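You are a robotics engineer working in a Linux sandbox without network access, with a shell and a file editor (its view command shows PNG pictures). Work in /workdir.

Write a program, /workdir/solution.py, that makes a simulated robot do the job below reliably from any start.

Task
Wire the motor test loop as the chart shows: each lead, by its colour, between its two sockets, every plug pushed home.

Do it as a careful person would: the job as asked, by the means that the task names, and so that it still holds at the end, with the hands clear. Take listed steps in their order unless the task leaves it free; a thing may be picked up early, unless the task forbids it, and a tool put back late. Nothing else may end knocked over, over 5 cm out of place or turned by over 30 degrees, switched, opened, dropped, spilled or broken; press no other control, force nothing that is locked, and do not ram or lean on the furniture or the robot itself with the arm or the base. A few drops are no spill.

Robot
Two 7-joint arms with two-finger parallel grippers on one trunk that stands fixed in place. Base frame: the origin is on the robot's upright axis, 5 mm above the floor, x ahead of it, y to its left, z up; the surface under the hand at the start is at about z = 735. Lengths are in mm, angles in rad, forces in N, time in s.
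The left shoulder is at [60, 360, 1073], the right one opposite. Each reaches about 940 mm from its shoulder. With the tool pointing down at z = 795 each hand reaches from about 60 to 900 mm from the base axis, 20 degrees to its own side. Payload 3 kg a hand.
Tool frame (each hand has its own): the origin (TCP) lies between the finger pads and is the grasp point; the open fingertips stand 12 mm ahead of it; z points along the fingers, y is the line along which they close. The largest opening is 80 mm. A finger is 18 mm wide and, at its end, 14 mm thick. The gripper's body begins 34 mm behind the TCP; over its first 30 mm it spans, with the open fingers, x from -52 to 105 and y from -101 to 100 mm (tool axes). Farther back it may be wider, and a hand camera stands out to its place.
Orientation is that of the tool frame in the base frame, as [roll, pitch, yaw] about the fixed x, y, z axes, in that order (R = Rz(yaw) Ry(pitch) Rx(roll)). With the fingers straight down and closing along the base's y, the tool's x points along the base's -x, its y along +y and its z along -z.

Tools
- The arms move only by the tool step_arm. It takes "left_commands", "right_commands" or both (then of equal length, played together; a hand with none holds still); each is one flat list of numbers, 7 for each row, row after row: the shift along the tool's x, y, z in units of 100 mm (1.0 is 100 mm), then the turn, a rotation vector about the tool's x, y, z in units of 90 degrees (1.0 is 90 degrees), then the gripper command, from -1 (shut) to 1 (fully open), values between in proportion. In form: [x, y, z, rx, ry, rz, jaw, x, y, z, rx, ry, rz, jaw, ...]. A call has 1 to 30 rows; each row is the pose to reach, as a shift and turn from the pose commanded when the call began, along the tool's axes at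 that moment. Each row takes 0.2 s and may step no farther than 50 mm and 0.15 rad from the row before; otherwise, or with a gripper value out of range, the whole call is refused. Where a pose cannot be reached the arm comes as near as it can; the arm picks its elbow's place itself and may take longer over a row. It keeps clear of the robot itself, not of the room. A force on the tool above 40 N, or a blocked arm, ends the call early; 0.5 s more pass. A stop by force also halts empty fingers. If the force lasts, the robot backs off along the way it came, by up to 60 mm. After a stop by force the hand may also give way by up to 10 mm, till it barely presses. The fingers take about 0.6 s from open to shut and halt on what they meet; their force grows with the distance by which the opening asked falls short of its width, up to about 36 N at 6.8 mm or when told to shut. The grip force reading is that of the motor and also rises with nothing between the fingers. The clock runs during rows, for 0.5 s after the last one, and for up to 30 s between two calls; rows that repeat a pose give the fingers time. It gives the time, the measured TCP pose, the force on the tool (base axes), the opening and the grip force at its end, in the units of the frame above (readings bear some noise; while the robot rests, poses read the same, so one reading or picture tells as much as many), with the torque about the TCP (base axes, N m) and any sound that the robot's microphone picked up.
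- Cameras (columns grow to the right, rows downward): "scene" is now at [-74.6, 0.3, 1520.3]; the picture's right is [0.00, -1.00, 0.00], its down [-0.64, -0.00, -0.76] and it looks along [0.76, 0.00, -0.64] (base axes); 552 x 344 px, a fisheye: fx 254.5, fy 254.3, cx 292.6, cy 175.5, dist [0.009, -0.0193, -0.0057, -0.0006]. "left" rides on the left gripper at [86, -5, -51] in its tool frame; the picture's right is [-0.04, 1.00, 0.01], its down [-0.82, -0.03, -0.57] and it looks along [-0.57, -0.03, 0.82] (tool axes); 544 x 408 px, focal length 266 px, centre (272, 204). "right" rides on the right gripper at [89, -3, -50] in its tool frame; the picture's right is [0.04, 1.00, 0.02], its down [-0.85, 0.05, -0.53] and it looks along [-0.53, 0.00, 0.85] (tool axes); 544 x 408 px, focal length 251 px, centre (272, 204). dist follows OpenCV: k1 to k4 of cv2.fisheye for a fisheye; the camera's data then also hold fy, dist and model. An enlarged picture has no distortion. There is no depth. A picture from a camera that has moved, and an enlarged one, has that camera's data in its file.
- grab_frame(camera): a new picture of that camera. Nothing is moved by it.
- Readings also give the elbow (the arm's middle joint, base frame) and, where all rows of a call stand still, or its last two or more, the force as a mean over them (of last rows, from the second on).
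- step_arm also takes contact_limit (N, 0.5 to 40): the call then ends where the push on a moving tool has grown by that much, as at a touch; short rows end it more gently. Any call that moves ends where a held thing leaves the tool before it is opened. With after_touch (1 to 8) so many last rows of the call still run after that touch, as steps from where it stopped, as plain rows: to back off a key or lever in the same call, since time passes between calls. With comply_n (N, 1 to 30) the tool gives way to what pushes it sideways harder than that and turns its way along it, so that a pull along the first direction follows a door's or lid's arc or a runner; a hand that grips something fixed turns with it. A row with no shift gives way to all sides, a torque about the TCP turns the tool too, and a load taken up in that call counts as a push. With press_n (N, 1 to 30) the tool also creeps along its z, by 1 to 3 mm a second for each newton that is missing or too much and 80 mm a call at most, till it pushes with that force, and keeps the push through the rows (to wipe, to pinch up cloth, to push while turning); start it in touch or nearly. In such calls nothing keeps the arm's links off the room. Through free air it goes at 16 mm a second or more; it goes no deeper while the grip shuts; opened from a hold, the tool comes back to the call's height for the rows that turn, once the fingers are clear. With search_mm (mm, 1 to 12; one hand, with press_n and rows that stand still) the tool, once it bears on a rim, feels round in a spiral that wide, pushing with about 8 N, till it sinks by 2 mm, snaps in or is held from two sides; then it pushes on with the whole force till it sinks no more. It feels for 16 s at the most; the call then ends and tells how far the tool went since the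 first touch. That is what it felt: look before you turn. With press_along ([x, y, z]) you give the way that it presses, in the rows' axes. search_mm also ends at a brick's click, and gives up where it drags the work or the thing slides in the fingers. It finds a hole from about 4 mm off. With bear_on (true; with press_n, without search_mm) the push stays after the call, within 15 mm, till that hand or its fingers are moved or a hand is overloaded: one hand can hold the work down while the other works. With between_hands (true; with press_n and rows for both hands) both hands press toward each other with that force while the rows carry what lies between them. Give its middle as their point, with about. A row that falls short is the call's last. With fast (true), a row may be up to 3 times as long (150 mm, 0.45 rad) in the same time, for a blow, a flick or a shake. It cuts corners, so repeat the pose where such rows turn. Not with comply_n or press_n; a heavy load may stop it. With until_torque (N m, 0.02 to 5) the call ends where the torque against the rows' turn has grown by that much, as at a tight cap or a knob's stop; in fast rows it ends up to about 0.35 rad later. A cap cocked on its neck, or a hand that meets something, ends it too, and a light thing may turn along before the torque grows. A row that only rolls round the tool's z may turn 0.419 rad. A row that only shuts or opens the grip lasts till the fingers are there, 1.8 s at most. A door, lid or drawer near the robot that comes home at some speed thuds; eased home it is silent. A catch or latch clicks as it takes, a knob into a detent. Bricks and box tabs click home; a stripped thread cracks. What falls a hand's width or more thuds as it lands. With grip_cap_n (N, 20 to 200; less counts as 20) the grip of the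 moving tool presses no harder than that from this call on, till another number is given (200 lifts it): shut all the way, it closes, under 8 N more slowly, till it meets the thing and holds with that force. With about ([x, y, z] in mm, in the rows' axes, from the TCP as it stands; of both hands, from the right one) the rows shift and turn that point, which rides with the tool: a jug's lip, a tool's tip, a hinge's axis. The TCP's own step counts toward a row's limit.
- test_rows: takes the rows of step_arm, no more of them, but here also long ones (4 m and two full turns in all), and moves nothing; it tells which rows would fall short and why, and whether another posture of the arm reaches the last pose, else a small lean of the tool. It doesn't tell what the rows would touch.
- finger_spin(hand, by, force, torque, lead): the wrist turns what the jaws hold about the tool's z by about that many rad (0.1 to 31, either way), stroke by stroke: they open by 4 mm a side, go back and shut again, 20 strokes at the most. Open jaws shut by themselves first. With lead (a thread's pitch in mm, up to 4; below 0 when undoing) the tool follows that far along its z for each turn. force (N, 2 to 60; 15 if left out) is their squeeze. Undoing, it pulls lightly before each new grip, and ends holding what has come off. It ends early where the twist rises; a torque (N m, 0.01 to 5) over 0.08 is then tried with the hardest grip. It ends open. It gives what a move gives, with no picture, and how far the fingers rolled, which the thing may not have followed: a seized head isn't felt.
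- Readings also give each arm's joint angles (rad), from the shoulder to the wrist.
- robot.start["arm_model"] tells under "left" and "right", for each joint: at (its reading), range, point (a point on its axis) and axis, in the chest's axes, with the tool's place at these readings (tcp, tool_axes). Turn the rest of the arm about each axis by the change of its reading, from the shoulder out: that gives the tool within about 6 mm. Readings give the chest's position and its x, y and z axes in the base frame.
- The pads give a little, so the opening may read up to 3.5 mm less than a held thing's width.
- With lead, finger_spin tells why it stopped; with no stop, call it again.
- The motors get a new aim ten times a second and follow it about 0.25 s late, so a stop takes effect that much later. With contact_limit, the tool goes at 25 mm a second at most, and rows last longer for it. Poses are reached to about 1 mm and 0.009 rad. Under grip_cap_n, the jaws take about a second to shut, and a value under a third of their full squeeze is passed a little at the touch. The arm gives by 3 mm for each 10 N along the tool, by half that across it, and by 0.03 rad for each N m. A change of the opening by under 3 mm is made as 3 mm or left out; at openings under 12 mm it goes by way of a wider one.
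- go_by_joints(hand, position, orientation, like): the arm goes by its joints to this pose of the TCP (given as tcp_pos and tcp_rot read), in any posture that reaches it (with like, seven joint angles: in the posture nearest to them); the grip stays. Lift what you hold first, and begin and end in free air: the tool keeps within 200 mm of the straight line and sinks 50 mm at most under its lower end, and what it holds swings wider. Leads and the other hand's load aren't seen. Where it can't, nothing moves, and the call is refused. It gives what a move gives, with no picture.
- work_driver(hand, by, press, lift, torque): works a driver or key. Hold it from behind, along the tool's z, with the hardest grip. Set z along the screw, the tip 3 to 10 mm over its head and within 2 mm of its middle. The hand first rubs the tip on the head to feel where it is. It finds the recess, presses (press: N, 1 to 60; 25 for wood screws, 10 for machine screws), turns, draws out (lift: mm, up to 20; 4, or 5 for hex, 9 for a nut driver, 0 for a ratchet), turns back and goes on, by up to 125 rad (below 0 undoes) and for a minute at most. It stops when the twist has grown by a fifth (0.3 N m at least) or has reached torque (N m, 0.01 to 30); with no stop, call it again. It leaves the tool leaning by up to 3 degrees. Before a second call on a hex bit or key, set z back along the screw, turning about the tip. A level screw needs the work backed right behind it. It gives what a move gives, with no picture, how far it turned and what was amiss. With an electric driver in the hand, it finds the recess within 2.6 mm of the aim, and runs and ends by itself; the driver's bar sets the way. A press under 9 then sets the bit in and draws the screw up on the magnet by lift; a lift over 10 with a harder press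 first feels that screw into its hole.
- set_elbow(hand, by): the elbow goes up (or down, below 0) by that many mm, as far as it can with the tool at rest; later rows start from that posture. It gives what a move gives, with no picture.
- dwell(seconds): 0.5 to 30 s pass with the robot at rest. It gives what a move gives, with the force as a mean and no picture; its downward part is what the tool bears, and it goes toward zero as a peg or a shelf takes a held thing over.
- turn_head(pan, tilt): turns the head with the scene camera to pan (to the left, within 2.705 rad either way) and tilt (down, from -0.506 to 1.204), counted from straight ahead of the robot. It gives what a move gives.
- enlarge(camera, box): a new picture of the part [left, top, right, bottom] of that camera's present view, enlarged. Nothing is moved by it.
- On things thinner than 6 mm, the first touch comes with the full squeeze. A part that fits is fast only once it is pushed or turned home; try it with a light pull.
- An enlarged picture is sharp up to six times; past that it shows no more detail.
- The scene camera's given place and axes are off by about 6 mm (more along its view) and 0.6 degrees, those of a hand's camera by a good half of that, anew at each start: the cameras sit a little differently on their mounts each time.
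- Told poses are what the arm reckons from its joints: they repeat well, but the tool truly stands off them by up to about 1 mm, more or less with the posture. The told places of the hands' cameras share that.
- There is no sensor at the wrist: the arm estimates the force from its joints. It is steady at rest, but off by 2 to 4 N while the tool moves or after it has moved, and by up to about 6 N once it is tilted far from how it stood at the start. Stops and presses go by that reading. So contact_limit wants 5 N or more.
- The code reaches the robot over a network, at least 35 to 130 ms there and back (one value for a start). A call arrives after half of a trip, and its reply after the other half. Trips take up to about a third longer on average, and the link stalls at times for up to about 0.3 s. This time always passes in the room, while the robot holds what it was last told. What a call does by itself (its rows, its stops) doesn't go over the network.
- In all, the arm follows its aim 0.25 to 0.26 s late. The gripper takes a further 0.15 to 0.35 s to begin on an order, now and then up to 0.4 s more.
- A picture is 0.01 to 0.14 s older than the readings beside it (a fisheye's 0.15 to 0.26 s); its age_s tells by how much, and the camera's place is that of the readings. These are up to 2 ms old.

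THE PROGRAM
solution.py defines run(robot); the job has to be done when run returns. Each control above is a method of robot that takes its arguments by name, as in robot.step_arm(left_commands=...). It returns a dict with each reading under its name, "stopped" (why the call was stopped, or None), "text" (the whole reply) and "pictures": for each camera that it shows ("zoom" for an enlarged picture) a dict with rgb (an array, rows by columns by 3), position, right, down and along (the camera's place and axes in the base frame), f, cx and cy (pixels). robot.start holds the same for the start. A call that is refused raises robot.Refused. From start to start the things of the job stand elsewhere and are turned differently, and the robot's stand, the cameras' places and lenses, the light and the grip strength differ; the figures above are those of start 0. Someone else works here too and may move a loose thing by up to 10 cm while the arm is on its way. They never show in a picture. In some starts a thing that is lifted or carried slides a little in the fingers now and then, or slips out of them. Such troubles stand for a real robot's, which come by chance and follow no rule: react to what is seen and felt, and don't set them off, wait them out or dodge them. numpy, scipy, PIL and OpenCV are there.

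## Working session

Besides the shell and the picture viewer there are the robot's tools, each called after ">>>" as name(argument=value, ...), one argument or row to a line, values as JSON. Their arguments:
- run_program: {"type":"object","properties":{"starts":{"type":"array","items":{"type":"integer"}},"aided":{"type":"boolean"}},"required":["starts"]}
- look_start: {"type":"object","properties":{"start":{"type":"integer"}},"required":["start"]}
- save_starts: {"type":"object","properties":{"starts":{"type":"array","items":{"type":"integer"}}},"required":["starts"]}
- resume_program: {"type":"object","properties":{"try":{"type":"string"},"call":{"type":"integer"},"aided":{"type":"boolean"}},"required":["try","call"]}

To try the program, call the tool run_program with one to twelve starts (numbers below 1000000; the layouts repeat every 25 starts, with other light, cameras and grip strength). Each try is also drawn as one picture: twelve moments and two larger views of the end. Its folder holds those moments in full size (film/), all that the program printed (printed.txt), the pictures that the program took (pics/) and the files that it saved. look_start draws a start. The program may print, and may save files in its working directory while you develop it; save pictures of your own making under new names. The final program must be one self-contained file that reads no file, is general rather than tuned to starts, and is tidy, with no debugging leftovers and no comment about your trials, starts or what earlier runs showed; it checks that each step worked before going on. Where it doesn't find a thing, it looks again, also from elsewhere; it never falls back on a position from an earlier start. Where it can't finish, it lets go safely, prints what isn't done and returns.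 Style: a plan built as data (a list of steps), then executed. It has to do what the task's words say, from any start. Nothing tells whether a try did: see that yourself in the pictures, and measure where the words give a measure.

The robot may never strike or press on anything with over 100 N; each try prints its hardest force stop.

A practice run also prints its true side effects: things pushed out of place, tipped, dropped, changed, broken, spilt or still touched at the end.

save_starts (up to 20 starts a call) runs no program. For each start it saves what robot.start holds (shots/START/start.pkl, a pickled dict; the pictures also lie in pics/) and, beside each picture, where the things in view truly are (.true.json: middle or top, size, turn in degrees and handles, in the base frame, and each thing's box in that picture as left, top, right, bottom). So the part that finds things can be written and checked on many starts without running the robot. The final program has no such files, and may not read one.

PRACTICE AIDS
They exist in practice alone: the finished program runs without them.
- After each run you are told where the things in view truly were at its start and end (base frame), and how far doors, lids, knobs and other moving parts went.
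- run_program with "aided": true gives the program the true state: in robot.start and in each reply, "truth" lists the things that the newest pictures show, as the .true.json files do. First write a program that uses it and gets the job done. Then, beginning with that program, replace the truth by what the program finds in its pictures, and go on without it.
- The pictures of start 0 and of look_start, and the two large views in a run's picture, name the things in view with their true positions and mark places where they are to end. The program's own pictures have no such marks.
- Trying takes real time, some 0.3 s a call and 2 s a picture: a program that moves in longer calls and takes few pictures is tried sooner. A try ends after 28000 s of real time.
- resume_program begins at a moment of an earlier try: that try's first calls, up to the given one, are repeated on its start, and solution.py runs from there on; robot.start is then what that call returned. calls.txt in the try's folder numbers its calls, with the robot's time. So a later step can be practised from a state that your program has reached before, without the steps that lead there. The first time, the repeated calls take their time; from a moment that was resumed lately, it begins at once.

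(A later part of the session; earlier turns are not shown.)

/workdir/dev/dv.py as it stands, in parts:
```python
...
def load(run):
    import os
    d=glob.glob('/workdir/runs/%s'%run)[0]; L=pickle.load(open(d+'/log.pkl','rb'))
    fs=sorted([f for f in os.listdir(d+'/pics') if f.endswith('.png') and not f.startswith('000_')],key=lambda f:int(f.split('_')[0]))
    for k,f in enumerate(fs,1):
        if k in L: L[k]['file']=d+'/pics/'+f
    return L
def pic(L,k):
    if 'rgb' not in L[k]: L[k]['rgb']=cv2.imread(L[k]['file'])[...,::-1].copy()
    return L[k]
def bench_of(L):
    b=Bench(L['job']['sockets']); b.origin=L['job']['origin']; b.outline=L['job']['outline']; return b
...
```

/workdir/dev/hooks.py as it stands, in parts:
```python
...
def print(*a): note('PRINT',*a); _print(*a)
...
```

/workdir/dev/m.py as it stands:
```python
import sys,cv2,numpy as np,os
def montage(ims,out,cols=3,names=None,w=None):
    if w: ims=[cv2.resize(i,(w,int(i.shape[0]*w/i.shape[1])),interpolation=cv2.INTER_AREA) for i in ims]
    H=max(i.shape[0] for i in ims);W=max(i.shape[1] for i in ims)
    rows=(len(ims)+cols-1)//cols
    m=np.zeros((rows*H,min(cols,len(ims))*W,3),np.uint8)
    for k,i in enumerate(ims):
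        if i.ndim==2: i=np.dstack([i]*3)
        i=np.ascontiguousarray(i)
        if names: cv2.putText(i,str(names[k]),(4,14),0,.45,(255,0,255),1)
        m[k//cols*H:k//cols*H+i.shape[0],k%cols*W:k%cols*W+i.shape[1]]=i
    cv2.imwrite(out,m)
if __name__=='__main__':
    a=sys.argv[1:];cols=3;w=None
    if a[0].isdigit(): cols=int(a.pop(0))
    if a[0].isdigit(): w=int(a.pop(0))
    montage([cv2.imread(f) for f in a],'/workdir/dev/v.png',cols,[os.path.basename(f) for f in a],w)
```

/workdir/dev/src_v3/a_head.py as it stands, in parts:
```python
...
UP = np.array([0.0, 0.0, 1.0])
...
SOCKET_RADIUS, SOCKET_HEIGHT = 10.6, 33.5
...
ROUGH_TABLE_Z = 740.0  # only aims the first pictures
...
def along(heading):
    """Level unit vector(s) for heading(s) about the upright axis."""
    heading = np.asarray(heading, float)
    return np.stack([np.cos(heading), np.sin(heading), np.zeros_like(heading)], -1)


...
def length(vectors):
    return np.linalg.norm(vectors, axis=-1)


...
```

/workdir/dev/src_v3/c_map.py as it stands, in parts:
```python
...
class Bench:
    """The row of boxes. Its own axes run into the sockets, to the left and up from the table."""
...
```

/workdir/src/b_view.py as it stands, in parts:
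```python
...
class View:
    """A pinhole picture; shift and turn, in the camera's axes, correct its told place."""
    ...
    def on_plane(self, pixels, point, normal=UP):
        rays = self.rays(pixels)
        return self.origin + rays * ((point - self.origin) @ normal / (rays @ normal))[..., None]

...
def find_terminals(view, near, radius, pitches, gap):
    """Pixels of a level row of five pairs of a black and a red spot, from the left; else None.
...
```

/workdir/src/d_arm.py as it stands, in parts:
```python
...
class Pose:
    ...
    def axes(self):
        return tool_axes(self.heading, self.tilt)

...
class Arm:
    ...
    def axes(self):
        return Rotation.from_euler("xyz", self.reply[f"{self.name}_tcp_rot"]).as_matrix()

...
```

```bash
cd /workdir && cat src/f_job.py | sed -n 330,610p; cat dev/dv.py dev/t28.py dev/hooks.py dev/e52.py dev/ed.py dev/p.py dev/tr.sh
```

```text
        self.lay_down(arm, grasp.pose)
        raise Setback("it is caught on something")

    @staticmethod
    def check_hold(grasp):
        least, most = (6.5, 11.5) if grasp.on_barrel else (0.6, 8.0)
        if not least < grasp.arm.opening < most:
            raise Setback(f"the fingers do not hold it (they are {grasp.arm.opening} mm apart)")

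    def lay_down(self, arm, pose):
        arm.try_move(pose.shifted(20 * UP), step=14)
        arm.try_move(pose.shifted(2 * UP), step=2.5, contact_limit=SNAG_FORCE)
        self.release(arm)

    def rake(self, arm, end):
        arm.try_move(arm.aim.at_z(end.position[2] + 0.5), step=1)
        arm.try_move(end.shifted(0.5 * UP), step=5, contact_limit=SNAG_FORCE + 3)
        arm.move(arm.aim.shifted(5 * self.inward + UP), arm.aim.shifted(5 * self.inward + 30 * UP), step=6)

    def release(self, arm):
        """As a cord may spring up between the fingers, it is let go from some height, and the hand opens wide."""
        holds_cord = 0.6 < arm.opening < 6.5
        if not holds_cord:
            arm.set_opening(20)
        low, high = arm.aim.shifted((30 if holds_cord else 12) * UP), arm.aim.shifted(45 * UP)
        arm.try_move(low, step=6)
        arm.set_opening(next((width for width in (75, 55, 35) if arm.passes(self.skyline, [low, high], width)), 20))
        arm.try_move(high, step=7)

    def shake_off(self, arm, colour):
        """Raise a hand that has let go; a finger on which the cord hangs is lowered and slipped out sideways."""
        table_z = self.bench.table_z
        for _ in range(4):
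            sides = {-1, 1} if arm.position[2] < table_z + 100 else set()
            for height in (100, CLEAR_HEIGHT):
                if sides:
                    arm.try_move(arm.aim.at_z(table_z + height), step=25)
                    sides &= arm.hooked_fingers(colour)
            if not sides:
                return
            for side, back in itertools.product(sides, (0, 25, 50, 75, 100)):
                low = arm.aim.at_z(table_z + finger_drop(arm.aim.tilt) + 6).shifted(-back * self.inward)
                way = [low.at_z(table_z + CLEAR_HEIGHT), low, low.shifted(45 * side * low.axes[:, 1])]
                if arm.passes(self.skyline, way, 75):
                    arm.try_move(*way, step=10, opening=75, contact_limit=SNAG_FORCE)
                    break

    def give_up(self, transfer):
        """Put a lead that is still in the hand down on a free spot."""
        grasp, arm = transfer.grasp, transfer.grasp.arm
        if arm.is_shut and transfer.socket in self.seated:
            self.leave_plug(arm)
        if arm.is_shut and arm.opening > 0.6 and arm.position[2] > grasp.pose.position[2] + 8:
            laying = transfer.planner.laying(grasp, arm.aim)
            if laying and arm.can_follow(laying.way) and arm.try_move(*laying.way[:-1], contact_limit=SNAG_FORCE):
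                self.lay_down(arm, laying.way[-1])
        self.let_go(arm)

    def let_go(self, arm):
        """Lower whatever a shut hand may still hold to the table, clear of the boxes, and open it."""
        if not arm.is_shut:
            return
        down = arm.aim.at_z(self.bench.table_z + finger_drop(arm.aim.tilt))
        if arm.position[2] > down.position[2] + 8:
            for _ in range(12):
                if self.bench.local(down.position)[0] < -110 and arm.passes(self.skyline, [down]):
                    break
                down = down.shifted(-15 * self.inward)
            arm.try_move(down.at_z(arm.aim.position[2]), down.shifted(14 * UP), contact_limit=SNAG_FORCE)
        self.release(arm)

    # Plugging in

    def plug_in(self, hold, lead, number):
        """Push the plug in the hand home."""
        arm = hold.arm
        standoff, socket = arm.aim, self.sight_socket(arm, number)
        for aims in AIMS:
            sighting = self.sight_plug(hold)
            if not sighting or not sits_within(arm.tilt, sighting[1], 14, 19):
                raise Setback("the plug does not sit well in the fingers")
            home, pitch = self.levelled(arm, standoff, socket, *sighting)
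            arm.move(home.shifted(-(PIN + 22) * self.inward), step=15)
            arm.move(home.shifted(-(PIN + 12) * self.inward), step=2.5)
            if self.insert(arm, home, pitch, aims):
                seat = lead.seated[number] = Seat(arm)
                seat.snapped = self.push(arm, socket)
                self.leave_plug(arm)
                return
            arm.move(standoff, step=15)
        raise Setback("the plug does not go in")

    @staticmethod
    def sight_plug(hold):
        """Where the held plug's front is, in the tool's axes, and the hand's tilt at which it is level; else None."""
        arm = hold.arm
        taken, ahead = arm.to_base(hold.front), along(arm.heading)
        view = arm.look(taken - 10 * ahead, 2.5)
        seen = fit_plug(view, hold.colour, taken + 2 * ahead, arm.heading, NOSE_OUTLINE, 7.5)
        if seen is None:
            return None
        pitch, seen = plug_pitch(view, seen, arm.heading)

        # The sight line is followed to the height that the front had as the plug lay on the table.
        turned, shift = arm.tilt - hold.tilt, (seen - taken) @ ahead
        slope = np.sin(pitch - turned)
        rise = max(GRIP_BEHIND * slope, -0.7, PIN_RADIUS - PLUG_RADIUS - (PIN - 1) * slope)
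        rise += shift * np.tan(turned) - 0.2 * (shift + 1)
        return arm.to_tool(view.on_plane(view.project(seen), seen + rise * UP)), arm.tilt - pitch

    def levelled(self, arm, pose, socket, front, level_tilt):
        """The pose that brings a plug home as level as the box allows, and how far the plug still points upward."""
        for tilt in min(level_tilt, PLUG_TILTS[1]) + np.radians(np.arange(25)):
            home = Pose(socket - tool_axes(pose.heading, tilt) @ front, pose.heading, tilt)
            if tilt >= PLUG_TILTS[0] or self.has_room(arm, home):
                break
        return home, tilt - level_tilt

    def has_room(self, arm, pose):
        """Whether the hand, but for its fingers, is clear of the boxes."""
        body = arm.shape()[arm.shape()[:, 2] < -30]
        return self.skyline.clears(pose.position + body @ pose.axes.T)

    def sight_socket(self, arm, number):
        """A socket's place, bettered by a look from where the hand is."""
        socket = self.sockets_for[arm][number]
        view = arm.look(socket, 2.5)
        seen = find_socket(view, socket, self.bench.heading, number % 2, 6)
        if seen is None:
            return socket
        ray = view.rays(view.project(seen))
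        return view.origin + ray * ((socket - view.origin) @ ray)

    def insert(self, arm, home, pitch, aims):
        """Feel the pin into its hole; tells whether it only needs pushing now, else it ends clear of the box.

        A plug that is not level binds; the hand then goes up or down, which turns it in the fingers.
        """
        def depth():
            return (arm.position - home.position) @ self.inward + face

        face = PIN  # how far short of home the hand is when the pin meets the box
        level_z = home.position[2] + GRIP_BEHIND * np.sin(pitch)
        for offset in aims:
            aim = home.shifted(offset @ self.bench.axes[1:] - PIN * np.sin(pitch) * UP)
            arm.take_measured_as_aim()
            arm.move(aim.shifted(-(face + 4) * self.inward), step=2.5)
            arm.take_measured_as_aim()
            arm.try_move(aim, step=1.2, contact_limit=TOUCH_FORCE)
            if depth() < GUIDED_DEPTH:
                arm.press(self.inward, ENTRY_FORCE, 8, comply_n=SIDE_FORCE)
            if depth() < CAUGHT_DEPTH:
                face -= depth()
            for z in level_z + np.array([0, 0, 0, -3, -3, 3, 3, 3]):
                rise = np.clip(z - arm.position[2], -2.5, 2.5)
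                if CAUGHT_DEPTH <= depth() < GUIDED_DEPTH and abs(rise) > 0.7:
                    arm.press(self.inward, ENTRY_FORCE, 8, arm.aim.shifted(rise * UP))
            if depth() >= GUIDED_DEPTH:
                return True
            arm.move(arm.aim.shifted(-(depth() + 6) * self.inward), step=2.5)
        return False

    def push(self, arm, socket):
        """Push the held plug, then ease off lest the hand jump as it opens; tells whether it snapped in."""
        for force, lean in PUSHES:
            pose = arm.aim.leaned(lean, socket)
            arm.press(self.inward, force, 14, pose if self.has_room(arm, pose) else None, comply_n=SIDE_FORCE)
            if arm.last_heard("snap", "pop") == "snap":
                break
        arm.press(self.inward, REST_FORCE, 8, comply_n=SIDE_FORCE)
        return arm.last_heard("snap", "pop") == "snap"

    def leave_plug(self, arm):
        arm.set_opening(19)
        arm.move(arm.aim.shifted(22 * UP - 6 * self.inward), step=8)

    def seat_pose(self, arm, number, back, height, tilt):
        """A pose facing a socket, back from it and above it."""
        return self.facing_boxes(arm, self.sockets_for[arm][number] - back * self.inward + height * UP, tilt)

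    def seat_gap(self, arm, colour, number):
        """How far a plug of this colour is seen to stand out of a socket; None if there is none."""
        socket = self.sockets_for[arm][number]
        for back in (60, 85):
            self.reach(arm, self.seat_pose(arm, number, back, 55, LOOK_TILT), 40)
            view = arm.look(socket - 20 * self.inward, 3)
            front = fit_plug(view, colour, socket - 5 * self.inward, self.bench.heading, TAIL_OUTLINE, 9)
            if front is not None:
                return (socket - front) @ self.inward
        return None

    def check_seat(self, lead, number):
        """Look at a socket that should have the lead's plug, and push that again if it may not be home."""
        seat = lead.seated[number]
        gap = self.seat_gap(seat.arm, lead.colour, number)
        if gap is None:
            seat.snapped = seat.snapped and not seat.is_doubted and not self.has_stray_plug(lead)
        elif gap > LARGEST_GAP or seat.is_doubted or not seat.snapped:
            self.push_again(seat, number, max(gap, 0))
        seat.is_doubted = False
        if not seat.snapped:
            print(f"{lead.colour} lead: a plug is not in its socket; trying again")
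            del lead.seated[number]

    def has_stray_plug(self, lead):
        """Whether more of a lead's plugs lie on the table than it has open sockets."""
        return len(self.survey().plugs(lead.colour)) > len(lead.open_sockets)

    def push_again(self, seat, number, gap):
        """Push a plug in a socket by the end of its barrel; one that has never snapped in is taken out."""
        arm, tilt = seat.arm, PLUG_TILTS[0]
        pose = self.seat_pose(arm, number, gap + BARREL + CONE, finger_drop(tilt) - PLUG_RADIUS - 3, tilt)
        arm.move(pose.shifted(25 * UP), opening=20)
        arm.try_move(pose, step=3, contact_limit=TOUCH_FORCE)
        arm.sounds.clear()
        arm.set_opening(0)
        seat.snapped = arm.opening > 2.5 and (self.push(arm, self.sockets_for[arm][number]) or seat.snapped)
        if seat.snapped:
            self.leave_plug(arm)
        else:
            arm.try_move(arm.aim.shifted(-30 * self.inward), step=2)
            self.let_go(arm)

    def inspect(self):
        """Look again at every plug that has been put in."""
        for arm, number, lead in itertools.product(self.arms, range(2 * BOXES), self.leads):
            if number in lead.seated and lead.seated[number].arm is arm:
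                self.park(but=arm)
                self.check_seat(lead, number)


@dataclass(frozen=True)
class Step:
    title: str
    action: object


PREPARATION = [
    Step("clear the view", Job.park),
    Step("find the boxes", Job.find_boxes),
    Step("read the chart", Job.read_chart),
    Step("measure the sockets", Job.measure_sockets),
    Step("feel for the table", Job.feel_table),
]
CLOSING = [Step("take the hands away", Job.park)]
WIRING_ROUNDS = 5


def wiring_plan(job):
    """One step for each socket that still lacks its plug, and a check of them all."""
    steps = [Step("plug in an end", Job.seat_next_plug) for lead in job.leads for _ in lead.open_sockets]
    return steps + [Step("check the plugs", Job.inspect)]


def execute(job, plan):
    """Take the steps in their order, up to the first that fails; tells whether all worked."""
    for step in plan:
        try:
            step.action(job)
        except (Setback, job.robot.Refused) as trouble:
            print(f"Could not {step.title}: {trouble}")
            for arm in job.arms:
                job.let_go(arm)
            return False
    return True


def run(robot):
    job = Job(robot)
    if execute(job, PREPARATION):
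        for _ in range(WIRING_ROUNDS):
            if job.unconnected and job.transfers_left:
                execute(job, wiring_plan(job))
    execute(job, CLOSING)
    print(f"Not done: the {', '.join(job.unconnected)} lead(s)." if job.unconnected else "All leads are connected.")
import sys,pickle,time,glob;sys.path.insert(0,'/workdir/dev')
from m import montage
for f in sorted(glob.glob('/workdir/src/*.py')): exec(compile(open(f).read(),f,'exec'))
np.set_printoptions(precision=1,suppress=True,linewidth=200)
PAL=np.array([(0,0,255),(0,230,255),(0,200,0),(255,80,0),(0,0,0),(170,170,170),(255,255,255),(90,60,90)],np.uint8)
def draw(m,plugs=(),k=1):
    im=PAL[m.labels].copy(); im[m.bulky]=(200,200,120)
    im=cv2.resize(im,None,fx=k,fy=k,interpolation=cv2.INTER_NEAREST)
    for p in plugs:
        a,b=[tuple(int(v*k) for v in m.indices(m.seen_at(q))[::-1]) for q in(p.behind(28),p.behind(-14))]
        cv2.arrowedLine(im,a,b,(255,0,255),1,tipLength=.2)
    return np.ascontiguousarray(im[::-1,::-1])
def load(run):
    import os
    d=glob.glob('/workdir/runs/%s'%run)[0]; L=pickle.load(open(d+'/log.pkl','rb'))
    fs=sorted([f for f in os.listdir(d+'/pics') if f.endswith('.png') and not f.startswith('000_')],key=lambda f:int(f.split('_')[0]))
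    for k,f in enumerate(fs,1):
        if k in L: L[k]['file']=d+'/pics/'+f
    return L
def pic(L,k):
    if 'rgb' not in L[k]: L[k]['rgb']=cv2.imread(L[k]['file'])[...,::-1].copy()
    return L[k]
def bench_of(L):
    b=Bench(L['job']['sockets']); b.origin=L['job']['origin']; b.outline=L['job']['outline']; return b
def survey_of(L,k):
    b=bench_of(L); V=[View(pic(L,i),*L['job']['head']) for i in(k-2,k-1,k)]; seated=L['seated',k]
    plug=grid([-BARREL-CONE,0],[-7,7],[-7,7])@b.axes
    return b,V,TableMap(b,V,b.world(grid([-420,75],[-460,580],[0])),1.0,3.5,[b.sockets[s]+plug for s in seated]),seated
exec(open('/workdir/dev/dv.py').read())
import os
from multiprocessing import Pool
G=dict(globals()); exec(open('/tmp/b_old.py').read(),G); old=G['finger_shift']
def one(d):
    r=os.path.basename(d); L=load(r); b=bench_of(L); out=[]; n=0
    for k in(4,6,15,17):
        p=L.get(k)
        if not p or 'pose' not in p: continue
        v=View(pic(L,k)); a=old(v,*p['pose'],p['opening']); c=finger_shift(v,*p['pose'],p['opening'])
        if v.shows(p['pose'][0]) and((a is None)or(c is None)or length(a-c)>.3): out.append((r,k,a,c))
    for k in(5,7,8,10,12,14,16):
        p=L[k]; v=View(pic(L,k),p['shift'])
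        for i,s in enumerate(b.sockets):
            if v.shows(s,70):
                a,c=[find_socket(v,s,b.heading,i%2,R) for R in(10,56)]; n+=1
                if a is None or c is None or length(v.project(a)-v.project(c))>1.5: out.append((r,k,i,None if a is None else a-s,None if c is None else c-s))
    return out,n
with Pool(4) as P:
    R=P.map(one,[d for d in glob.glob('/workdir/runs/039*')+glob.glob('/workdir/runs/04[034]*') if '85' not in d])
print(sum(n for o,n in R))
for o,n in R:
    for x in o: print(x)


# ---- development hooks
import pickle, time, traceback
_log={};_out=open('trace.txt','w');_T0=time.time();_S={'n':0,'truth':None,'clock':0,'ctx':'','pic':0}
_print=print
np.set_printoptions(precision=1,suppress=True,linewidth=200)
def note(*a): _print('%3d %4.0f'%(_S['n'],_S['clock']),*a,file=_out,flush=True)
def print(*a): note('PRINT',*a); _print(*a)
class _R:
    def __init__(s,r): s.r=r; s.start=r.start; s.Refused=r.Refused
    def __getattr__(s,name):
        def f(**kw):
            _S['n']+=1
            try: r=getattr(s.r,name)(**kw)
            except s.Refused as e: note('REFUSED',name,e); raise
            _S['truth']=r.get('truth'); _S['clock']=r.get('clock',_S['clock'])
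            if name=='test_rows' and 'short' in r['text']: note('  test',r['text'][:130])
            if name=='step_arm':
                h='left' if 'left_commands' in kw else 'right'
                ex={k:v for k,v in r.items() if not k.startswith(('left_','right_','chest','head ','truth','pictures','text','clock','stopped','stops so','left joints','right joints'))}
                st=r['stopped'] or ''
                if 'search_mm' in kw or (ex=={'heard':'snap'} and _S.get('home') is not None): pass
                elif ex or (st and ('as was asked' not in st or kw.get('contact_limit',0)>6)): note('  reply',st[15:110],ex,r[h+'_wrist_force'],r[h+'_opening'])
            for c,p in r['pictures'].items():
                _S['pic']+=1; j=_S.get('job'); cam=kw.get('camera')
                arm=[a for a in j.arms if a.name==cam] if j else []
                _log[_S['pic']]=dict({k:v for k,v in p.items() if k!='rgb'},file='%03d_%s.png'%(_S['pic'],c),cam=cam,ctx=_S['ctx'],truth=r.get('truth'),call=_S['n'],
                    **(dict(pose=(arm[0].position,arm[0].axes),opening=arm[0].opening,shift=arm[0].camera_shift) if arm else {}))
            return r
        return f
_NAMES={v:k for k,v in vars(Job).items() if callable(v)}
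def _safe(f,*a):
    try: f(*a)
    except Exception: note('HOOK',traceback.format_exc())
def _wrap(cls,name,pre=None,post=None):
    if not hasattr(cls,name): return
    o=getattr(cls,name)
    def f(s,*a,**k):
        c=_S['ctx'];_S['ctx']=name if cls is Job else c
        if pre: _safe(pre,s,*a)
        try: r=o(s,*a,**k)
        finally: _S['ctx']=c
        if post: _safe(post,s,r,*a)
        return r
    setattr(cls,name,f)
def _tp(j,colour): return [j.bench.local(o['centre']).round().astype(int).tolist()+[o['tilt']] for o in _S['truth'] or [] if o['name']==colour+' plug']
def _tr(j,t):
    if t is None: return 'none'
    g=t.grasp;b=j.bench;D=lambda a:int(round(np.degrees(a)));e=t.way[-1];X=lambda p:b.local(p)[:2].round().astype(int).tolist()
    if t.socket is not None:
        what='socket %d'%t.socket
        if len(t.way)>3: what+=' top %s land %s %d'%(X(t.way[2].position),X(t.way[3].position-OVERHANG*b.axes[0]),D(wrap(heading_of(t.way[-3].position-t.way[-2].position)-b.heading)))
    elif g.is_rake: what='rake to %s'%X(e.position)
    else: what='lay %s %d'%(X(e.position+(g.to_front-11)*along(e.heading-g.flip)),D(wrap(e.heading-g.flip-b.heading)))
    return '%s %s at %s lead %d hand %d tilt %d op %d front %.0f cost %.1f/%.1f -> %s'%(t.planner.lead.colour,g.arm.name[0].upper(),X(g.point),D(wrap(g.lead_heading-b.heading)),D(g.pose.heading-b.heading),D(g.pose.tilt),g.opening,g.to_front,g.cost,t.cost,what)
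_PAL=np.array([(0,0,255),(0,230,255),(0,200,0),(255,80,0),(0,0,0),(170,170,170),(255,255,255),(90,60,90)],np.uint8)
def _map(j,m,*a):
    im=_PAL[m.labels]; im[m.bulky]=(200,200,120); cv2.imwrite('map%03d.png'%_S['pic'],im[::-1,::-1]); _log['seated',_S['pic']]=list(j.seated); _log['leads',_S['pic']]=[(l.colour,l.sockets,list(l.seated),l.moved_last) for l in j.leads]
def _ms(j,r):
    note('sockets',j.bench.origin,round(np.degrees(j.bench.heading),1),'head',j.head.shift,np.degrees(j.head.turn),[a.camera_shift for a in j.arms],'true table',[o['foot_top_z'][0] for o in _S['truth'] or [] if 'plug' in o['name']][:2])
_wrap(Job,'__init__',None,lambda j,r,*a:_S.update(job=j))
_wrap(Job,'measure_sockets',None,_ms)
_wrap(Job,'read_chart',None,lambda j,r:note([(l.colour,l.sockets) for l in j.leads]))
_wrap(Job,'survey',None,_map);_wrap(Job,'look_closely',None,_map)
def _pl(j,t):
    p=t.planner; note('== p%d'%_S['pic'],_tr(j,t)); note('   saw',[(p.bench.local(q.behind(11))[:2].round().astype(int).tolist(),int(np.degrees(wrap(q.heading-p.bench.heading))),round(float(q.score),2)) for q in p.plugs],_tp(j,p.lead.colour))
_wrap(Job,'confirm',_pl,lambda j,r,t:note('   do p%d'%_S['pic'],_tr(j,r)))
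_wrap(Job,'touch_down',None,lambda j,r,arm,p,o,d:(_S.update(rise=r),(d>3 or o==0 or r>1.5) and note('   touch %.1f op %.1f'%(r,arm.opening))))
_wrap(Arm,'set_opening',None,lambda a,r,o:o==0 and note('   took rise %.1f op %.1f grip %.0f'%(_S['rise'],a.opening,a.reply[a.name+'_grip_force'])))
_send=Arm.send
def _snd(a,poses,**k):
    r=_send(a,poses,**k)
    if _S.get('home') is not None and k: _S['path'].append(('c' if 'comply_n' in k else 'p' if 'press_n' in k else '|')+'%.1f,%.1f,%.1f'%tuple(_S['job'].bench.axes@(a.position-_S['home'])))
    return r
Arm.send=_snd
_fp=fit_plug
def fit_plug(v,c,f,h,o,r):
    g=_fp(v,c,f,h,o,r); _S['fit']=None if g is None else round(float((g-f)@along(h))-5*(o is TAIL_OUTLINE),1); return g
_wrap(Job,'plug_in')
def _sp(r,h):
    arm=h.arm; tr=[o for o in _S['truth'] or [] if o['name']==h.colour+' plug' and length(o['centre']-arm.position)<30]
    _S['fit']='%s pitch %s/%s'%('None' if r is None else '%.1f'%((r[0]-h.front)@arm.axes.T@along(arm.heading)),r and round(np.degrees(arm.tilt-r[1])),[o['tilt']-90 for o in tr])
    if _S['ctx']=='suit_grip' and (r is None or abs(arm.tilt-r[1])>0.06 or (tr and abs(tr[0]['tilt']-90)>3)) or _S['ctx']=='plug_in' and (r is None or abs(arm.tilt-r[1])>0.2): note('   sight p%d tilt %.0f'%(_S['pic'],np.degrees(arm.tilt)),_S['fit'])
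_o_sp=Job.sight_plug
def _w_sp(h):
    r=_o_sp(h); _safe(_sp,r,h); return r
Job.sight_plug=staticmethod(_w_sp)
_wrap(Job,'suit_grip')
_wrap(Job,'insert',lambda j,arm,home,p,a:_S.update(home=home.position,path=['rest%.0f'%np.degrees(p)]),lambda j,r,*a:(note('   insert p%d'%_S['pic'],r,'nose',_S['fit'],' '.join(_S['path'])),_S.update(home=None)))
_wrap(Job,'check_seat',None,lambda j,r,l,n:note('   seat p%d'%_S['pic'],n,n in l.seated and l.seated[n].snapped,_S['fit'],_tp(j,l.colour)))
_wrap(Job,'push',lambda j,arm,s:_S.update(home=arm.position,path=[]),lambda j,r,*a:(note('   push',r,' '.join(_S['path'])),_S.update(home=None)))
_wrap(Job,'push_again',lambda j,arm,n,g:note('   PUSH HOME',n,g))
_wrap(Job,'inspect',lambda j:note('   INSPECT'))
PREPARATION=[replace(p,action=getattr(Job,_NAMES[p.action])) for p in PREPARATION]
_run=run
def run(robot):
    try: _run(_R(robot))
    except Exception as e: note(traceback.format_exc()); _print('CRASH',repr(e))
    finally:
        j=_S.get('job'); note('real time %.0f'%(time.time()-_T0))
        if j and j.bench: _log['job']=dict(sockets=j.bench.sockets,origin=j.bench.origin,outline=j.bench.outline,head=(j.head.shift,j.head.turn))
        pickle.dump(_log,open('log.pkl','wb'))
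_push0=Job.push
def _weak(j,arm,socket):
    k=_S['inj']=_S.get('inj',-1)+(_S['ctx']!='push_again')
    if _S['ctx']=='push_again' or k%4==3: return _push0(j,arm,socket)
    arm.press(j.inward,4,8,comply_n=2)
    return arm.last_heard('snap')=='snap'
Job.push=_weak
def edit(f,*pairs):
    p='/workdir/'+f; s=open(p).read()
    for a,b in zip(pairs[::2],pairs[1::2]):
        if isinstance(a,tuple):
            i=s.index(a[0]); j=s.index(a[1],i) if a[1] else len(s); s=s[:i]+b+s[j:]
        else:
            assert s.count(a)==1,(s.count(a),a); s=s.replace(a,b)
    open(p,'w').write(s)
exec(open('/workdir/dev/dv.py').read())
# p.py cols width run k k mK ... run2 k ...
a=sys.argv[1:];cols=int(a.pop(0));w=int(a.pop(0));ims=[];names=[]
for x in a:
    if 'start' in x: r=x;L=load(r); continue
    if x[0]=='m': im=cv2.imread('/workdir/runs/%s/map%03d.png'%(r,int(x[1:])))
    elif x[0]=='o':
        b,V,m,_=survey_of(L,int(x[1:])); P=b.world(np.dstack([*np.meshgrid(np.arange(40,-330,-1.),np.arange(500,-420,-1.),indexing='ij'),np.full((370,920),3.5)]))
        im=np.zeros(P.shape,np.uint8)
        for v in V[::-1]: k=v.shows(P); im[k]=v.resample(P)[k][:,::-1]
    else: im=cv2.imread(L[int(x)]['file'])
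    ims.append(im);names.append(x)
montage(ims,'/workdir/dev/v.png',cols,names,w)
#!/bin/bash
# tr.sh run [from call] [to call]
awk -v a=${2:-0} -v b=${3:-99999} '$1+0>=a && $1+0<=b' /workdir/runs/$1/trace.txt | sed 's/, /,/g; s/  */ /g; s/the force on the tool changed by as much as was asked; the commanded pose.*{/SNAG {/; s/the right tool went since the first touch/went/; s/the left tool went since the first touch/went/' | cut -c1-170
```

```bash
cd /workdir && python3 dev/p.py 3 520 044_start79 5 7 8 16 18 19 040_start74 5 7 10 && dev/tr.sh 044_start79 0 140 | head -20
```

```text
 11 13 [('red',[1,3]),('yellow',[2,7]),('green',[6,9]),('blue',[5,8]),('black',[0,4])]
```

View /workdir/dev/v.png

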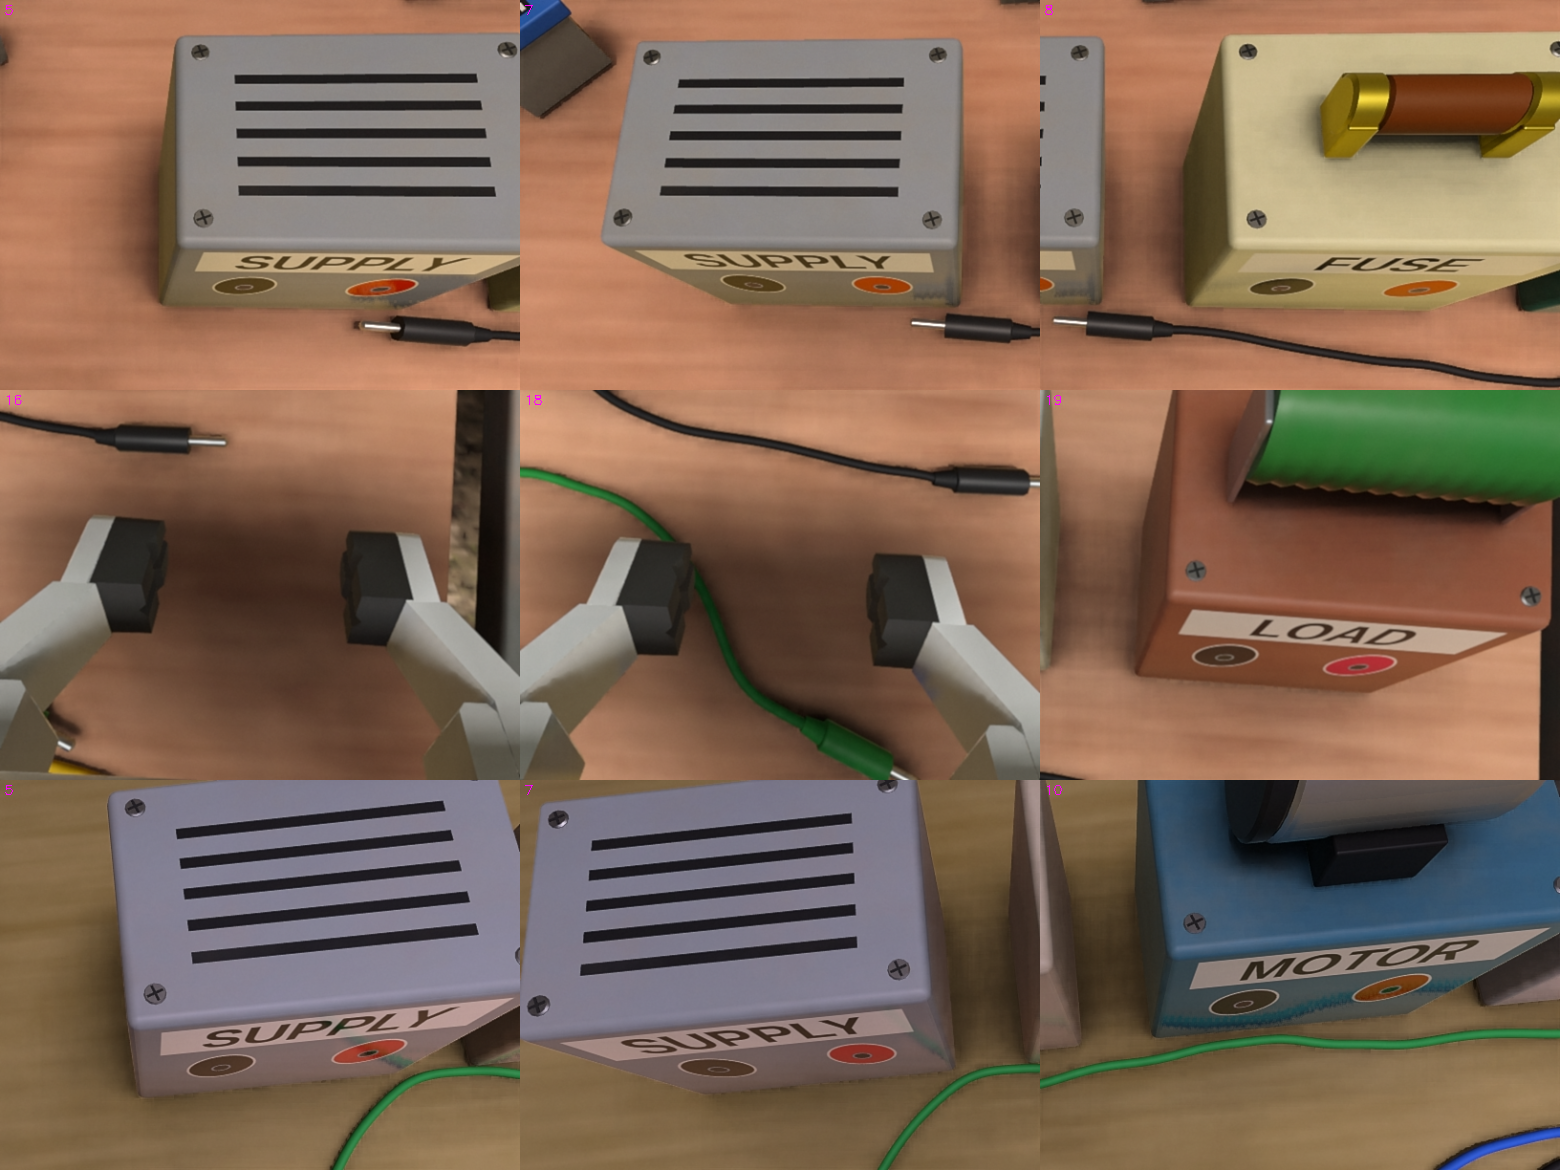

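```bash
cd /workdir && cat > dev/t29.py <<'E'
exec(open('/workdir/dev/dv.py').read())
import os
from multiprocessing import Pool
def one(d):
    r=os.path.basename(d)
    try:
        L=load(r); b=bench_of(L)
    except Exception as e: return None
    near=800*along(0.04)+(ROUGH_TABLE_Z+SOCKET_HEIGHT)*UP
    v=View(pic(L,1)); px=find_terminals(v,near,SOCKET_RADIUS,(112,152),0.365)
    if px is None: return r,None
    g=Bench(v.on_plane(px,near))
    d=(b.sockets-g.sockets)@b.axes.T
    n=sum(1 for k,p in L.items() if isinstance(k,int) and p['ctx']=='measure_sockets')
    return r,d[0].round(),d[-1].round(),round(length(g.sockets[8]-g.sockets[0])/4,1),round(length(b.sockets[8]-b.sockets[0])/4,1),n,b.origin.round()
seen={}
for d in sorted(glob.glob('/workdir/runs/0[2-4]*')): seen[d.split('_')[-1]]=d
with Pool(4) as P:
    for x in P.map(one,list(seen.values())):
        if x: print(*x)
E
python3 dev/t29.py; cat src/d_arm.py
```

```text
020_start1 [21.  9. -7.] [ 21. -19.  -8.] 125.1 130.3 14 [791. -70. 734.]
033_start12 [-11.  17.   1.] [-12.   6.   0.] 128.4 130.5 22 [785. -24. 742.]
020_start15 None
020_start17 [-2. 18.  2.] [-5. 10.  2.] 127.9 130.2 15 [773. 126. 744.]
020_start3 [ 9.  9. -2.] [ 14. -13.  -3.] 125.3 129.8 14 [783. -44. 737.]
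020_start4 [-25.  23.  -1.] [-20.  11.  -0.] 127.8 130.0 14 [770. 187. 742.]
020_start9 [ 8. 28. -6.] [13.  6. -5.] 124.2 130.0 15 [767. 131. 736.]
031_start10 [-22.  -6.   3.] [-25.  -6.   4.] 130.9 130.3 41 [781.  29. 744.]
031_start11 [ 2. -2.  8.] [ -2. -17.   9.] 128.5 130.1 14 [788. -68. 749.]
031_start13 [-15.   3.   8.] [-12.   4.   9.] 129.3 129.7 14 [775. 160. 749.]
031_start14 [-18.  13.   6.] [-5.  0.  5.] 127.4 130.4 14 [782.  -8. 745.]
031_start16 None
022_start5 None
035_start6 None
032_start18 None
031_start19 [ 9. 16.  3.] [ 9. -2.  3.] 126.5 130.3 15 [772. 103. 745.]
033_start20 [-21.  -6.  -7.] [-25. -10.  -7.] 129.1 130.1 40 [791.  82. 733.]
032_start21 [13. 12. -5.] [ 19. -13.  -6.] 124.3 130.0 14 [753. 213. 736.]
032_start22 [-8.  7. -2.] [-3. -4. -3.] 127.7 130.0 14 [766. 146. 738.]
033_start23 [14. 16.  7.] [ 8. -9.  7.] 125.4 130.0 23 [ 775. -104.  748.]
033_start24 [-14.  -0.   3.] [ 1. -9.  3.] 129.0 129.9 21 [775.  83. 744.]
033_start7 None
036_start50 [14. -0. -6.] [ 18. -17.  -5.] 126.8 130.1 66 [784. -41. 736.]
036_start51 None
036_start52 [ 2.  4. -7.] [  3. -22.  -7.] 124.6 130.0 23 [ 764. -133.  733.]
038_start53 [-6. -1. -2.] [ -5. -17.  -2.] 126.9 130.4 22 [783. -45. 738.]
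036_start54 [-1. 20. -0.] [-3. 11. -0.] 127.8 130.2 21 [770. 188. 742.]
036_start55 None
038_start56 [-15.  -2.   1.] [-15.  -3.   3.] 129.5 130.5 22 [787.  25. 743.]
038_start57 None
038_start58 [14.  4. -8.] [ 19. -20.  -8.] 123.7 130.0 22 [794. -12. 734.]
039_start59 [10.  7. -6.] [ 14. -14.  -6.] 125.6 130.1 23 [767. 131. 736.]
039_start60 [-16.  -5.   4.] [-12.  -9.   5.] 129.9 130.1 44 [781.  29. 744.]
039_start61 [-30.   4.   8.] [-18.   1.   9.] 130.1 129.8 44 [787. -67. 749.]
039_start62 [0. 1. 2.] [ 1. -9.  3.] 127.4 129.5 22 [785. -23. 742.]
039_start63 [-9.  1.  9.] [-15.  -5.   9.] 127.2 129.6 21 [775. 159. 749.]
039_start64 [ -7. -11.   5.] [ -7. -25.   5.] 127.6 129.7 22 [782.  -8. 745.]
039_start65 None
039_start66 None
040_start67 [-19.  17.   4.] [-13.   6.   3.] 129.1 130.3 20 [773. 127. 744.]
040_start68 [ 9. -5. -1.] [  0. -15.  -1.] 127.7 130.0 22 [797. -36. 741.]
040_start69 [-13.  15.   3.] [-22.  10.   4.] 129.4 130.0 44 [772. 102. 745.]
040_start70 [ 7. 22. -8.] [ 3. -2. -7.] 124.3 130.2 22 [790.  84. 733.]
040_start71 [ 4. 17. -6.] [15. -1. -6.] 126.3 130.2 21 [753. 212. 736.]
040_start72 [ 9. 30. -3.] [10. 10. -2.] 125.4 130.1 23 [766. 146. 738.]
040_start73 [14.  8.  7.] [  2. -13.   7.] 126.5 130.1 23 [ 775. -104.  748.]
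043_start75 [21. -8. -5.] [ 21. -25.  -5.] 127.1 130.2 22 [785. -40. 736.]
043_start76 [ 13.  14. -10.] [19. -8. -8.] 126.5 130.1 22 [791. -71. 733.]
043_start77 None
043_start78 None
043_start81 [-11.  -9.   0.] [ -6. -17.   2.] 129.2 130.5 22 [788.  24. 743.]
043_start99 [ 1. -3.  4.] [ 2. -9.  4.] 128.8 130.0 23 [775.  83. 744.]
044_start79 [-35.   4.  -1.] [-33.  -2.  -1.] 128.9 130.2 83 [770. 187. 742.]
044_start80 None
044_start82 None
044_start83 None
044_start84 [ 1. 23. -5.] [-6. 12. -4.] 128.4 130.2 22 [768. 130. 737.]
044_start85 [-3.  5. -0.] [ 1. -4.  0.] 130.0 132.4 86 [799.  67. 740.]
# ---------------------------------------------------------------- the robot

FINGER_TIP, FINGER_HALF_WIDTH, FINGER_THICKNESS = 12.0, 9.0, 14.5
SIDE_FORCE, REST_FORCE, TOUCH_FORCE, SNAG_FORCE, ENTRY_FORCE = 2, 4, 6, 9, 10
PARK_JOINTS = [-0.19, -0.24, 0.0, 2.31, 0.0, 1.07, -1.76]


def tool_axes(heading, tilt):
    """Tool rotation(s) with the camera towards heading and the fingers tilted that way too."""
    level, tilt = along(heading), np.asarray(tilt, float)[..., None]
    x = np.cos(tilt) * level + np.sin(tilt) * UP
    z = np.sin(tilt) * level - np.cos(tilt) * UP
    return np.stack([x, np.cross(z, x), z], -1)


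def finger_drop(tilt):
    """How far the lowest edge of the fingers is below the TCP."""
    return FINGER_TIP * np.cos(tilt) + FINGER_HALF_WIDTH * np.abs(np.sin(tilt))


def finger_hulls(opening):
    """Corner points of the two fingers, in the tool's axes."""
    finger = np.vstack([grid([-9, 9], [0, FINGER_THICKNESS], [FINGER_TIP, -5]), grid([-11, 11], [10, 27], [-24, -35])])
    return [(finger + [0, opening / 2, 0]) * [1, side, 1] for side in (-1, 1)]


@dataclass(frozen=True)
class Pose:
    position: np.ndarray
    heading: float  # not wrapped: it also tells which way round the wrist is turned
    tilt: float

    @property
    def axes(self):
        return tool_axes(self.heading, self.tilt)

    def shifted(self, by):
        return replace(self, position=self.position + by)

    def at_z(self, z):
        return self.shifted((z - self.position[2]) * UP)

    def leaned(self, by, about):
        """The pose after tilting further about a fixed point."""
        pose = replace(self, tilt=self.tilt + by)
        return replace(pose, position=about + pose.axes @ self.axes.T @ (self.position - about))


def interpolate(poses, step, turn=0.13):
    """The poses after the first, with as many between them as the step and the turn call for."""
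    path = []
    for a, b in zip(poses, poses[1:]):
        shift, swing, lean = b.position - a.position, b.heading - a.heading, b.tilt - a.tilt
        count = int(max(length(shift) / step, np.hypot(swing, lean) / turn)) + 1
        path += [Pose(a.position + part * shift, a.heading + part * swing, a.tilt + part * lean)
                 for part in np.arange(1, count + 1) / count]
    return path


def enlarge(robot, camera, size, pixel, zoom, square=False):
    half = (np.full(2, size[0]) if square else np.asarray(size)) / zoom / 2
    middle = np.clip(pixel, half, size - half)
    return robot.enlarge(camera=camera, box=np.r_[middle - half, middle + half].tolist())["pictures"]["zoom"]


class Head:
    """The scene camera, a fisheye of which only enlarged, undistorted parts are used."""

    def __init__(self, robot):
        self.robot = robot
        self.frame = None
        self.shift, self.turn = np.zeros(3), np.zeros(3)

    def aim(self, pan, tilt):
        self.robot.turn_head(pan=float(pan), tilt=float(tilt))
        self.robot.dwell(seconds=0.5)
        self.frame = self.robot.grab_frame(camera="scene")["pictures"]["scene"]

    def look(self, point, zoom):
        frame = View(self.frame, self.shift, self.turn)
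        local = (point - frame.origin) @ frame.axes
        radius = max(length(local[:2]), 1e-6)
        angle = np.arctan2(radius, local[2])
        angle *= 1 + sum(k * angle ** (2 * i + 2) for i, k in enumerate(self.frame.get("dist", ())))
        pixel = frame.centre + frame.focal * angle * local[:2] / radius
        return View(enlarge(self.robot, "scene", frame.size, pixel, zoom, square=True), self.shift, self.turn)

    def register(self, picture, pixels, points):
        """Correct the camera's place so that the points fall on their pixels."""
        def misfit(guess):
            misses = View(picture, guess[:3], guess[3:]).project(points) - pixels
            return np.r_[misses.ravel() / 0.5, guess[:3] / 6, guess[3:] / 0.01]

        fit = optimize.least_squares(misfit, np.zeros(6), x_scale=[6] * 3 + [0.01] * 3, loss="soft_l1").x
        self.shift, self.turn = fit[:3], fit[3:]


class Arm:
    """One arm with its gripper and camera."""

    def __init__(self, robot, name):
        self.robot, self.name = robot, name
        self.side = 1 if name == "left" else -1
        self.reply = robot.start
        self.shoulder = np.add(robot.start["chest position"], robot.start["arm_model"][name]["point"][0])
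        self.park_pose = Pose(self.shoulder + [460, self.side * 90, 10], self.side * np.pi / 2, 0.0)
        self.asked_opening = self.opening
        self.sounds = []
        self.take_measured_as_aim()
        frame = View(robot.start["pictures"][name])
        self.frame = frame
        self.camera_axes = self.axes.T @ frame.axes
        self.camera_place = self.axes.T @ (frame.origin - self.position)
        self.camera_shift = np.zeros(3)

    # Readings

    @property
    def position(self):
        return np.array(self.reply[f"{self.name}_tcp_pos"])

    @property
    def axes(self):
        return Rotation.from_euler("xyz", self.reply[f"{self.name}_tcp_rot"]).as_matrix()

    @property
    def heading(self):
        return float(self.wrist_heading(heading_of(self.axes[:, 1]) + np.pi / 2, self.position))

    @property
    def tilt(self):
        return float(np.arctan2(self.axes[:, 2] @ along(self.heading), -self.axes[2, 2]))

    @property
    def opening(self):
        return self.reply[f"{self.name}_opening"]

    @property
    def is_shut(self):
        return self.asked_opening == 0

    @property
    def is_cramped(self):
        """Whether the forearm has rolled over, so that the wrist bends the way in which it has little range."""
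        roll, bend = self.reply[f"{self.name}_joint angles"][4:6]
        return abs(roll) > 2.2 and bend < -0.2

    def last_heard(self, *kinds):
        """The latest of these sounds since the arm's sounds were cleared; else None."""
        return next((sound for sound in reversed(self.sounds) if sound in kinds), None)

    def to_base(self, points):
        return self.position + np.asarray(points) @ self.axes.T

    def to_tool(self, points):
        return (np.asarray(points) - self.position) @ self.axes

    def take_measured_as_aim(self):
        self.aim, self.aim_axes = Pose(self.position, self.heading, self.tilt), self.axes

    # Reach and shape

    def wrist_heading(self, heading, position):
        """The heading, give or take full turns, that is nearest the middle of the wrist's range."""
        middle = heading_of(position - self.shoulder) + self.side * 1.95
        return middle + wrap(heading - middle)

    def strain(self, position, heading, tilt):
        """0 for an easy pose, 1 and more where the arm is too stretched or the wrist too twisted."""
        fingers = tool_axes(heading, tilt)[..., 2]
        span = self.shoulder - (position - 210 * fingers)
        axial = (span * fingers).sum(-1)
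        stretch = np.hypot(axial, np.sqrt(np.maximum(length(span) ** 2 - axial ** 2, 0)) - 88)
        twist = np.abs(heading - heading_of(position - self.shoulder) - self.side * 1.95)
        return np.maximum(np.maximum((stretch - 640) / 66, (twist - 2.1) / 0.45), 0)

    def shape(self, opening=24):
        """Points on the outside of the hand, in the tool's axes."""
        width = np.linspace(-102, 102, 17)
        camera = self.camera_place + grid([-16, 0, 16], [-16, 0, 16], [-30, 0]) @ self.camera_axes.T
        return np.vstack([*finger_hulls(opening), camera, grid([-20, 0, 20], width, [-34]),
                          grid([-26, 26], width, [-65]), grid([-32, 32], width[::2], [-100]),
                          grid([-53], [-18, 0, 18], [-44, -85])])

    def passes(self, skyline, poses, opening=24):
        """Whether the hand, and a plug in it, stay clear of what stands along this way."""
        shape = np.vstack([self.shape(opening), [[28, 0, 30]]])
        path = [poses[0]] + interpolate(poses, 12)
        return skyline.clears(np.vstack([pose.position + shape @ pose.axes.T for pose in path]))

    def can_follow(self, poses):
        rows = self.rows(interpolate([self.aim, *poses], 400, 0.9))
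        try:
            return "short" not in self.robot.test_rows(**rows)["text"]
        except self.robot.Refused:
            return False

    # Moves

    def rows(self, poses):
        rows = [np.r_[(pose.position - self.aim.position) @ self.aim_axes / 100,
                      Rotation.from_matrix(self.aim_axes.T @ pose.axes).as_rotvec() / (np.pi / 2),
                      np.clip(self.asked_opening / 40 - 1, -1, 1)] for pose in poses]
        return {f"{self.name}_commands": np.concatenate(rows).tolist()}

    def send(self, poses, **options):
        """Play one call's rows; tells whether they ran to their end."""
        self.reply = self.robot.step_arm(**self.rows(poses), **options)
        self.sounds += re.findall("[a-z]+", str(self.reply.get("heard", "")))
        whole = not self.reply["stopped"] and "out of reach" not in self.reply["text"]
        if whole and "press_n" not in options:
            self.aim, self.aim_axes = poses[-1], poses[-1].axes
        else:
            self.take_measured_as_aim()
        return whole

    def try_move(self, *poses, step=40, opening=None, **options):
        if opening is not None:
            self.asked_opening = opening
        path = interpolate([self.aim, *poses], step)
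        return all(self.send(path[i:i + 22], **options) for i in range(0, len(path), 22))

    def move(self, *poses, **options):
        if not self.try_move(*poses, **options):
            raise Setback(f"the {self.name} arm did not get there ({self.reply['stopped'] or 'out of reach'})")

    def set_opening(self, opening):
        self.try_move(self.aim, opening=opening)

    def press(self, direction, force, rows, to=None, **options):
        """Push along a direction for some rows, in the first of which the hand may go to another pose."""
        poses = interpolate([self.aim, to or self.aim], 0.5)
        poses += poses[-1:] * (rows - len(poses))
        self.send(poses, press_n=force, press_along=(direction @ self.aim_axes).tolist(), **options)

    def park(self, clear_z, backward):
        """Go up to clear_z and out of the scene camera's way, backing off if need be, and into the usual posture."""
        if self.aim is self.park_pose:
            return
        for _ in range(4):
            if (self.try_move(self.aim.at_z(max(clear_z, self.aim.position[2])))
                    and self.try_move(self.park_pose, step=48)):
                break
            self.try_move(self.aim.shifted(50 * backward + 10 * UP), step=15, contact_limit=SNAG_FORCE)
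        else:
            if self.position[2] < clear_z - 30:
                raise Setback(f"the {self.name} arm cannot get clear")
        try:
            self.reply = self.robot.go_by_joints(
                hand=self.name, position=self.park_pose.position.tolist(), like=PARK_JOINTS,
                orientation=Rotation.from_matrix(self.park_pose.axes).as_euler("xyz").tolist())
        except self.robot.Refused:
            pass
        self.take_measured_as_aim()
        if length(self.position - self.park_pose.position) < 3:
            self.aim, self.aim_axes = self.park_pose, self.park_pose.axes

    # Camera

    def look(self, point=None, zoom=1):
        if point is None:
            return View(self.robot.grab_frame(camera=self.name)["pictures"][self.name], self.camera_shift)
        local = (self.to_tool(point) - self.camera_place) @ self.camera_axes - self.camera_shift
        pixel = self.frame.centre + self.frame.focal * local[:2] / local[2]
        return View(enlarge(self.robot, self.name, self.frame.size, pixel, zoom), self.camera_shift)

    def hooked_fingers(self, colour):
        """The fingers, by the sign of their y, on which a cord of this colour is seen to hang."""
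        view, pad = self.look(), [0, self.opening / 2, 0]
        return {side for side in (-1, 1)
                if cord_on_finger(view, colour, lambda points: self.to_base((points + pad) * [1, side, 1]))}

    def calibrate_camera(self):
        """Correct the camera's place by where it sees the fingers; tells whether that worked."""
        view = View(self.look(self.to_base([5, 0, 3]), 2.1).picture)
        shift = finger_shift(view, self.position, self.axes, self.opening)
        if shift is not None:
            self.camera_shift = shift
        return shift is not None
```

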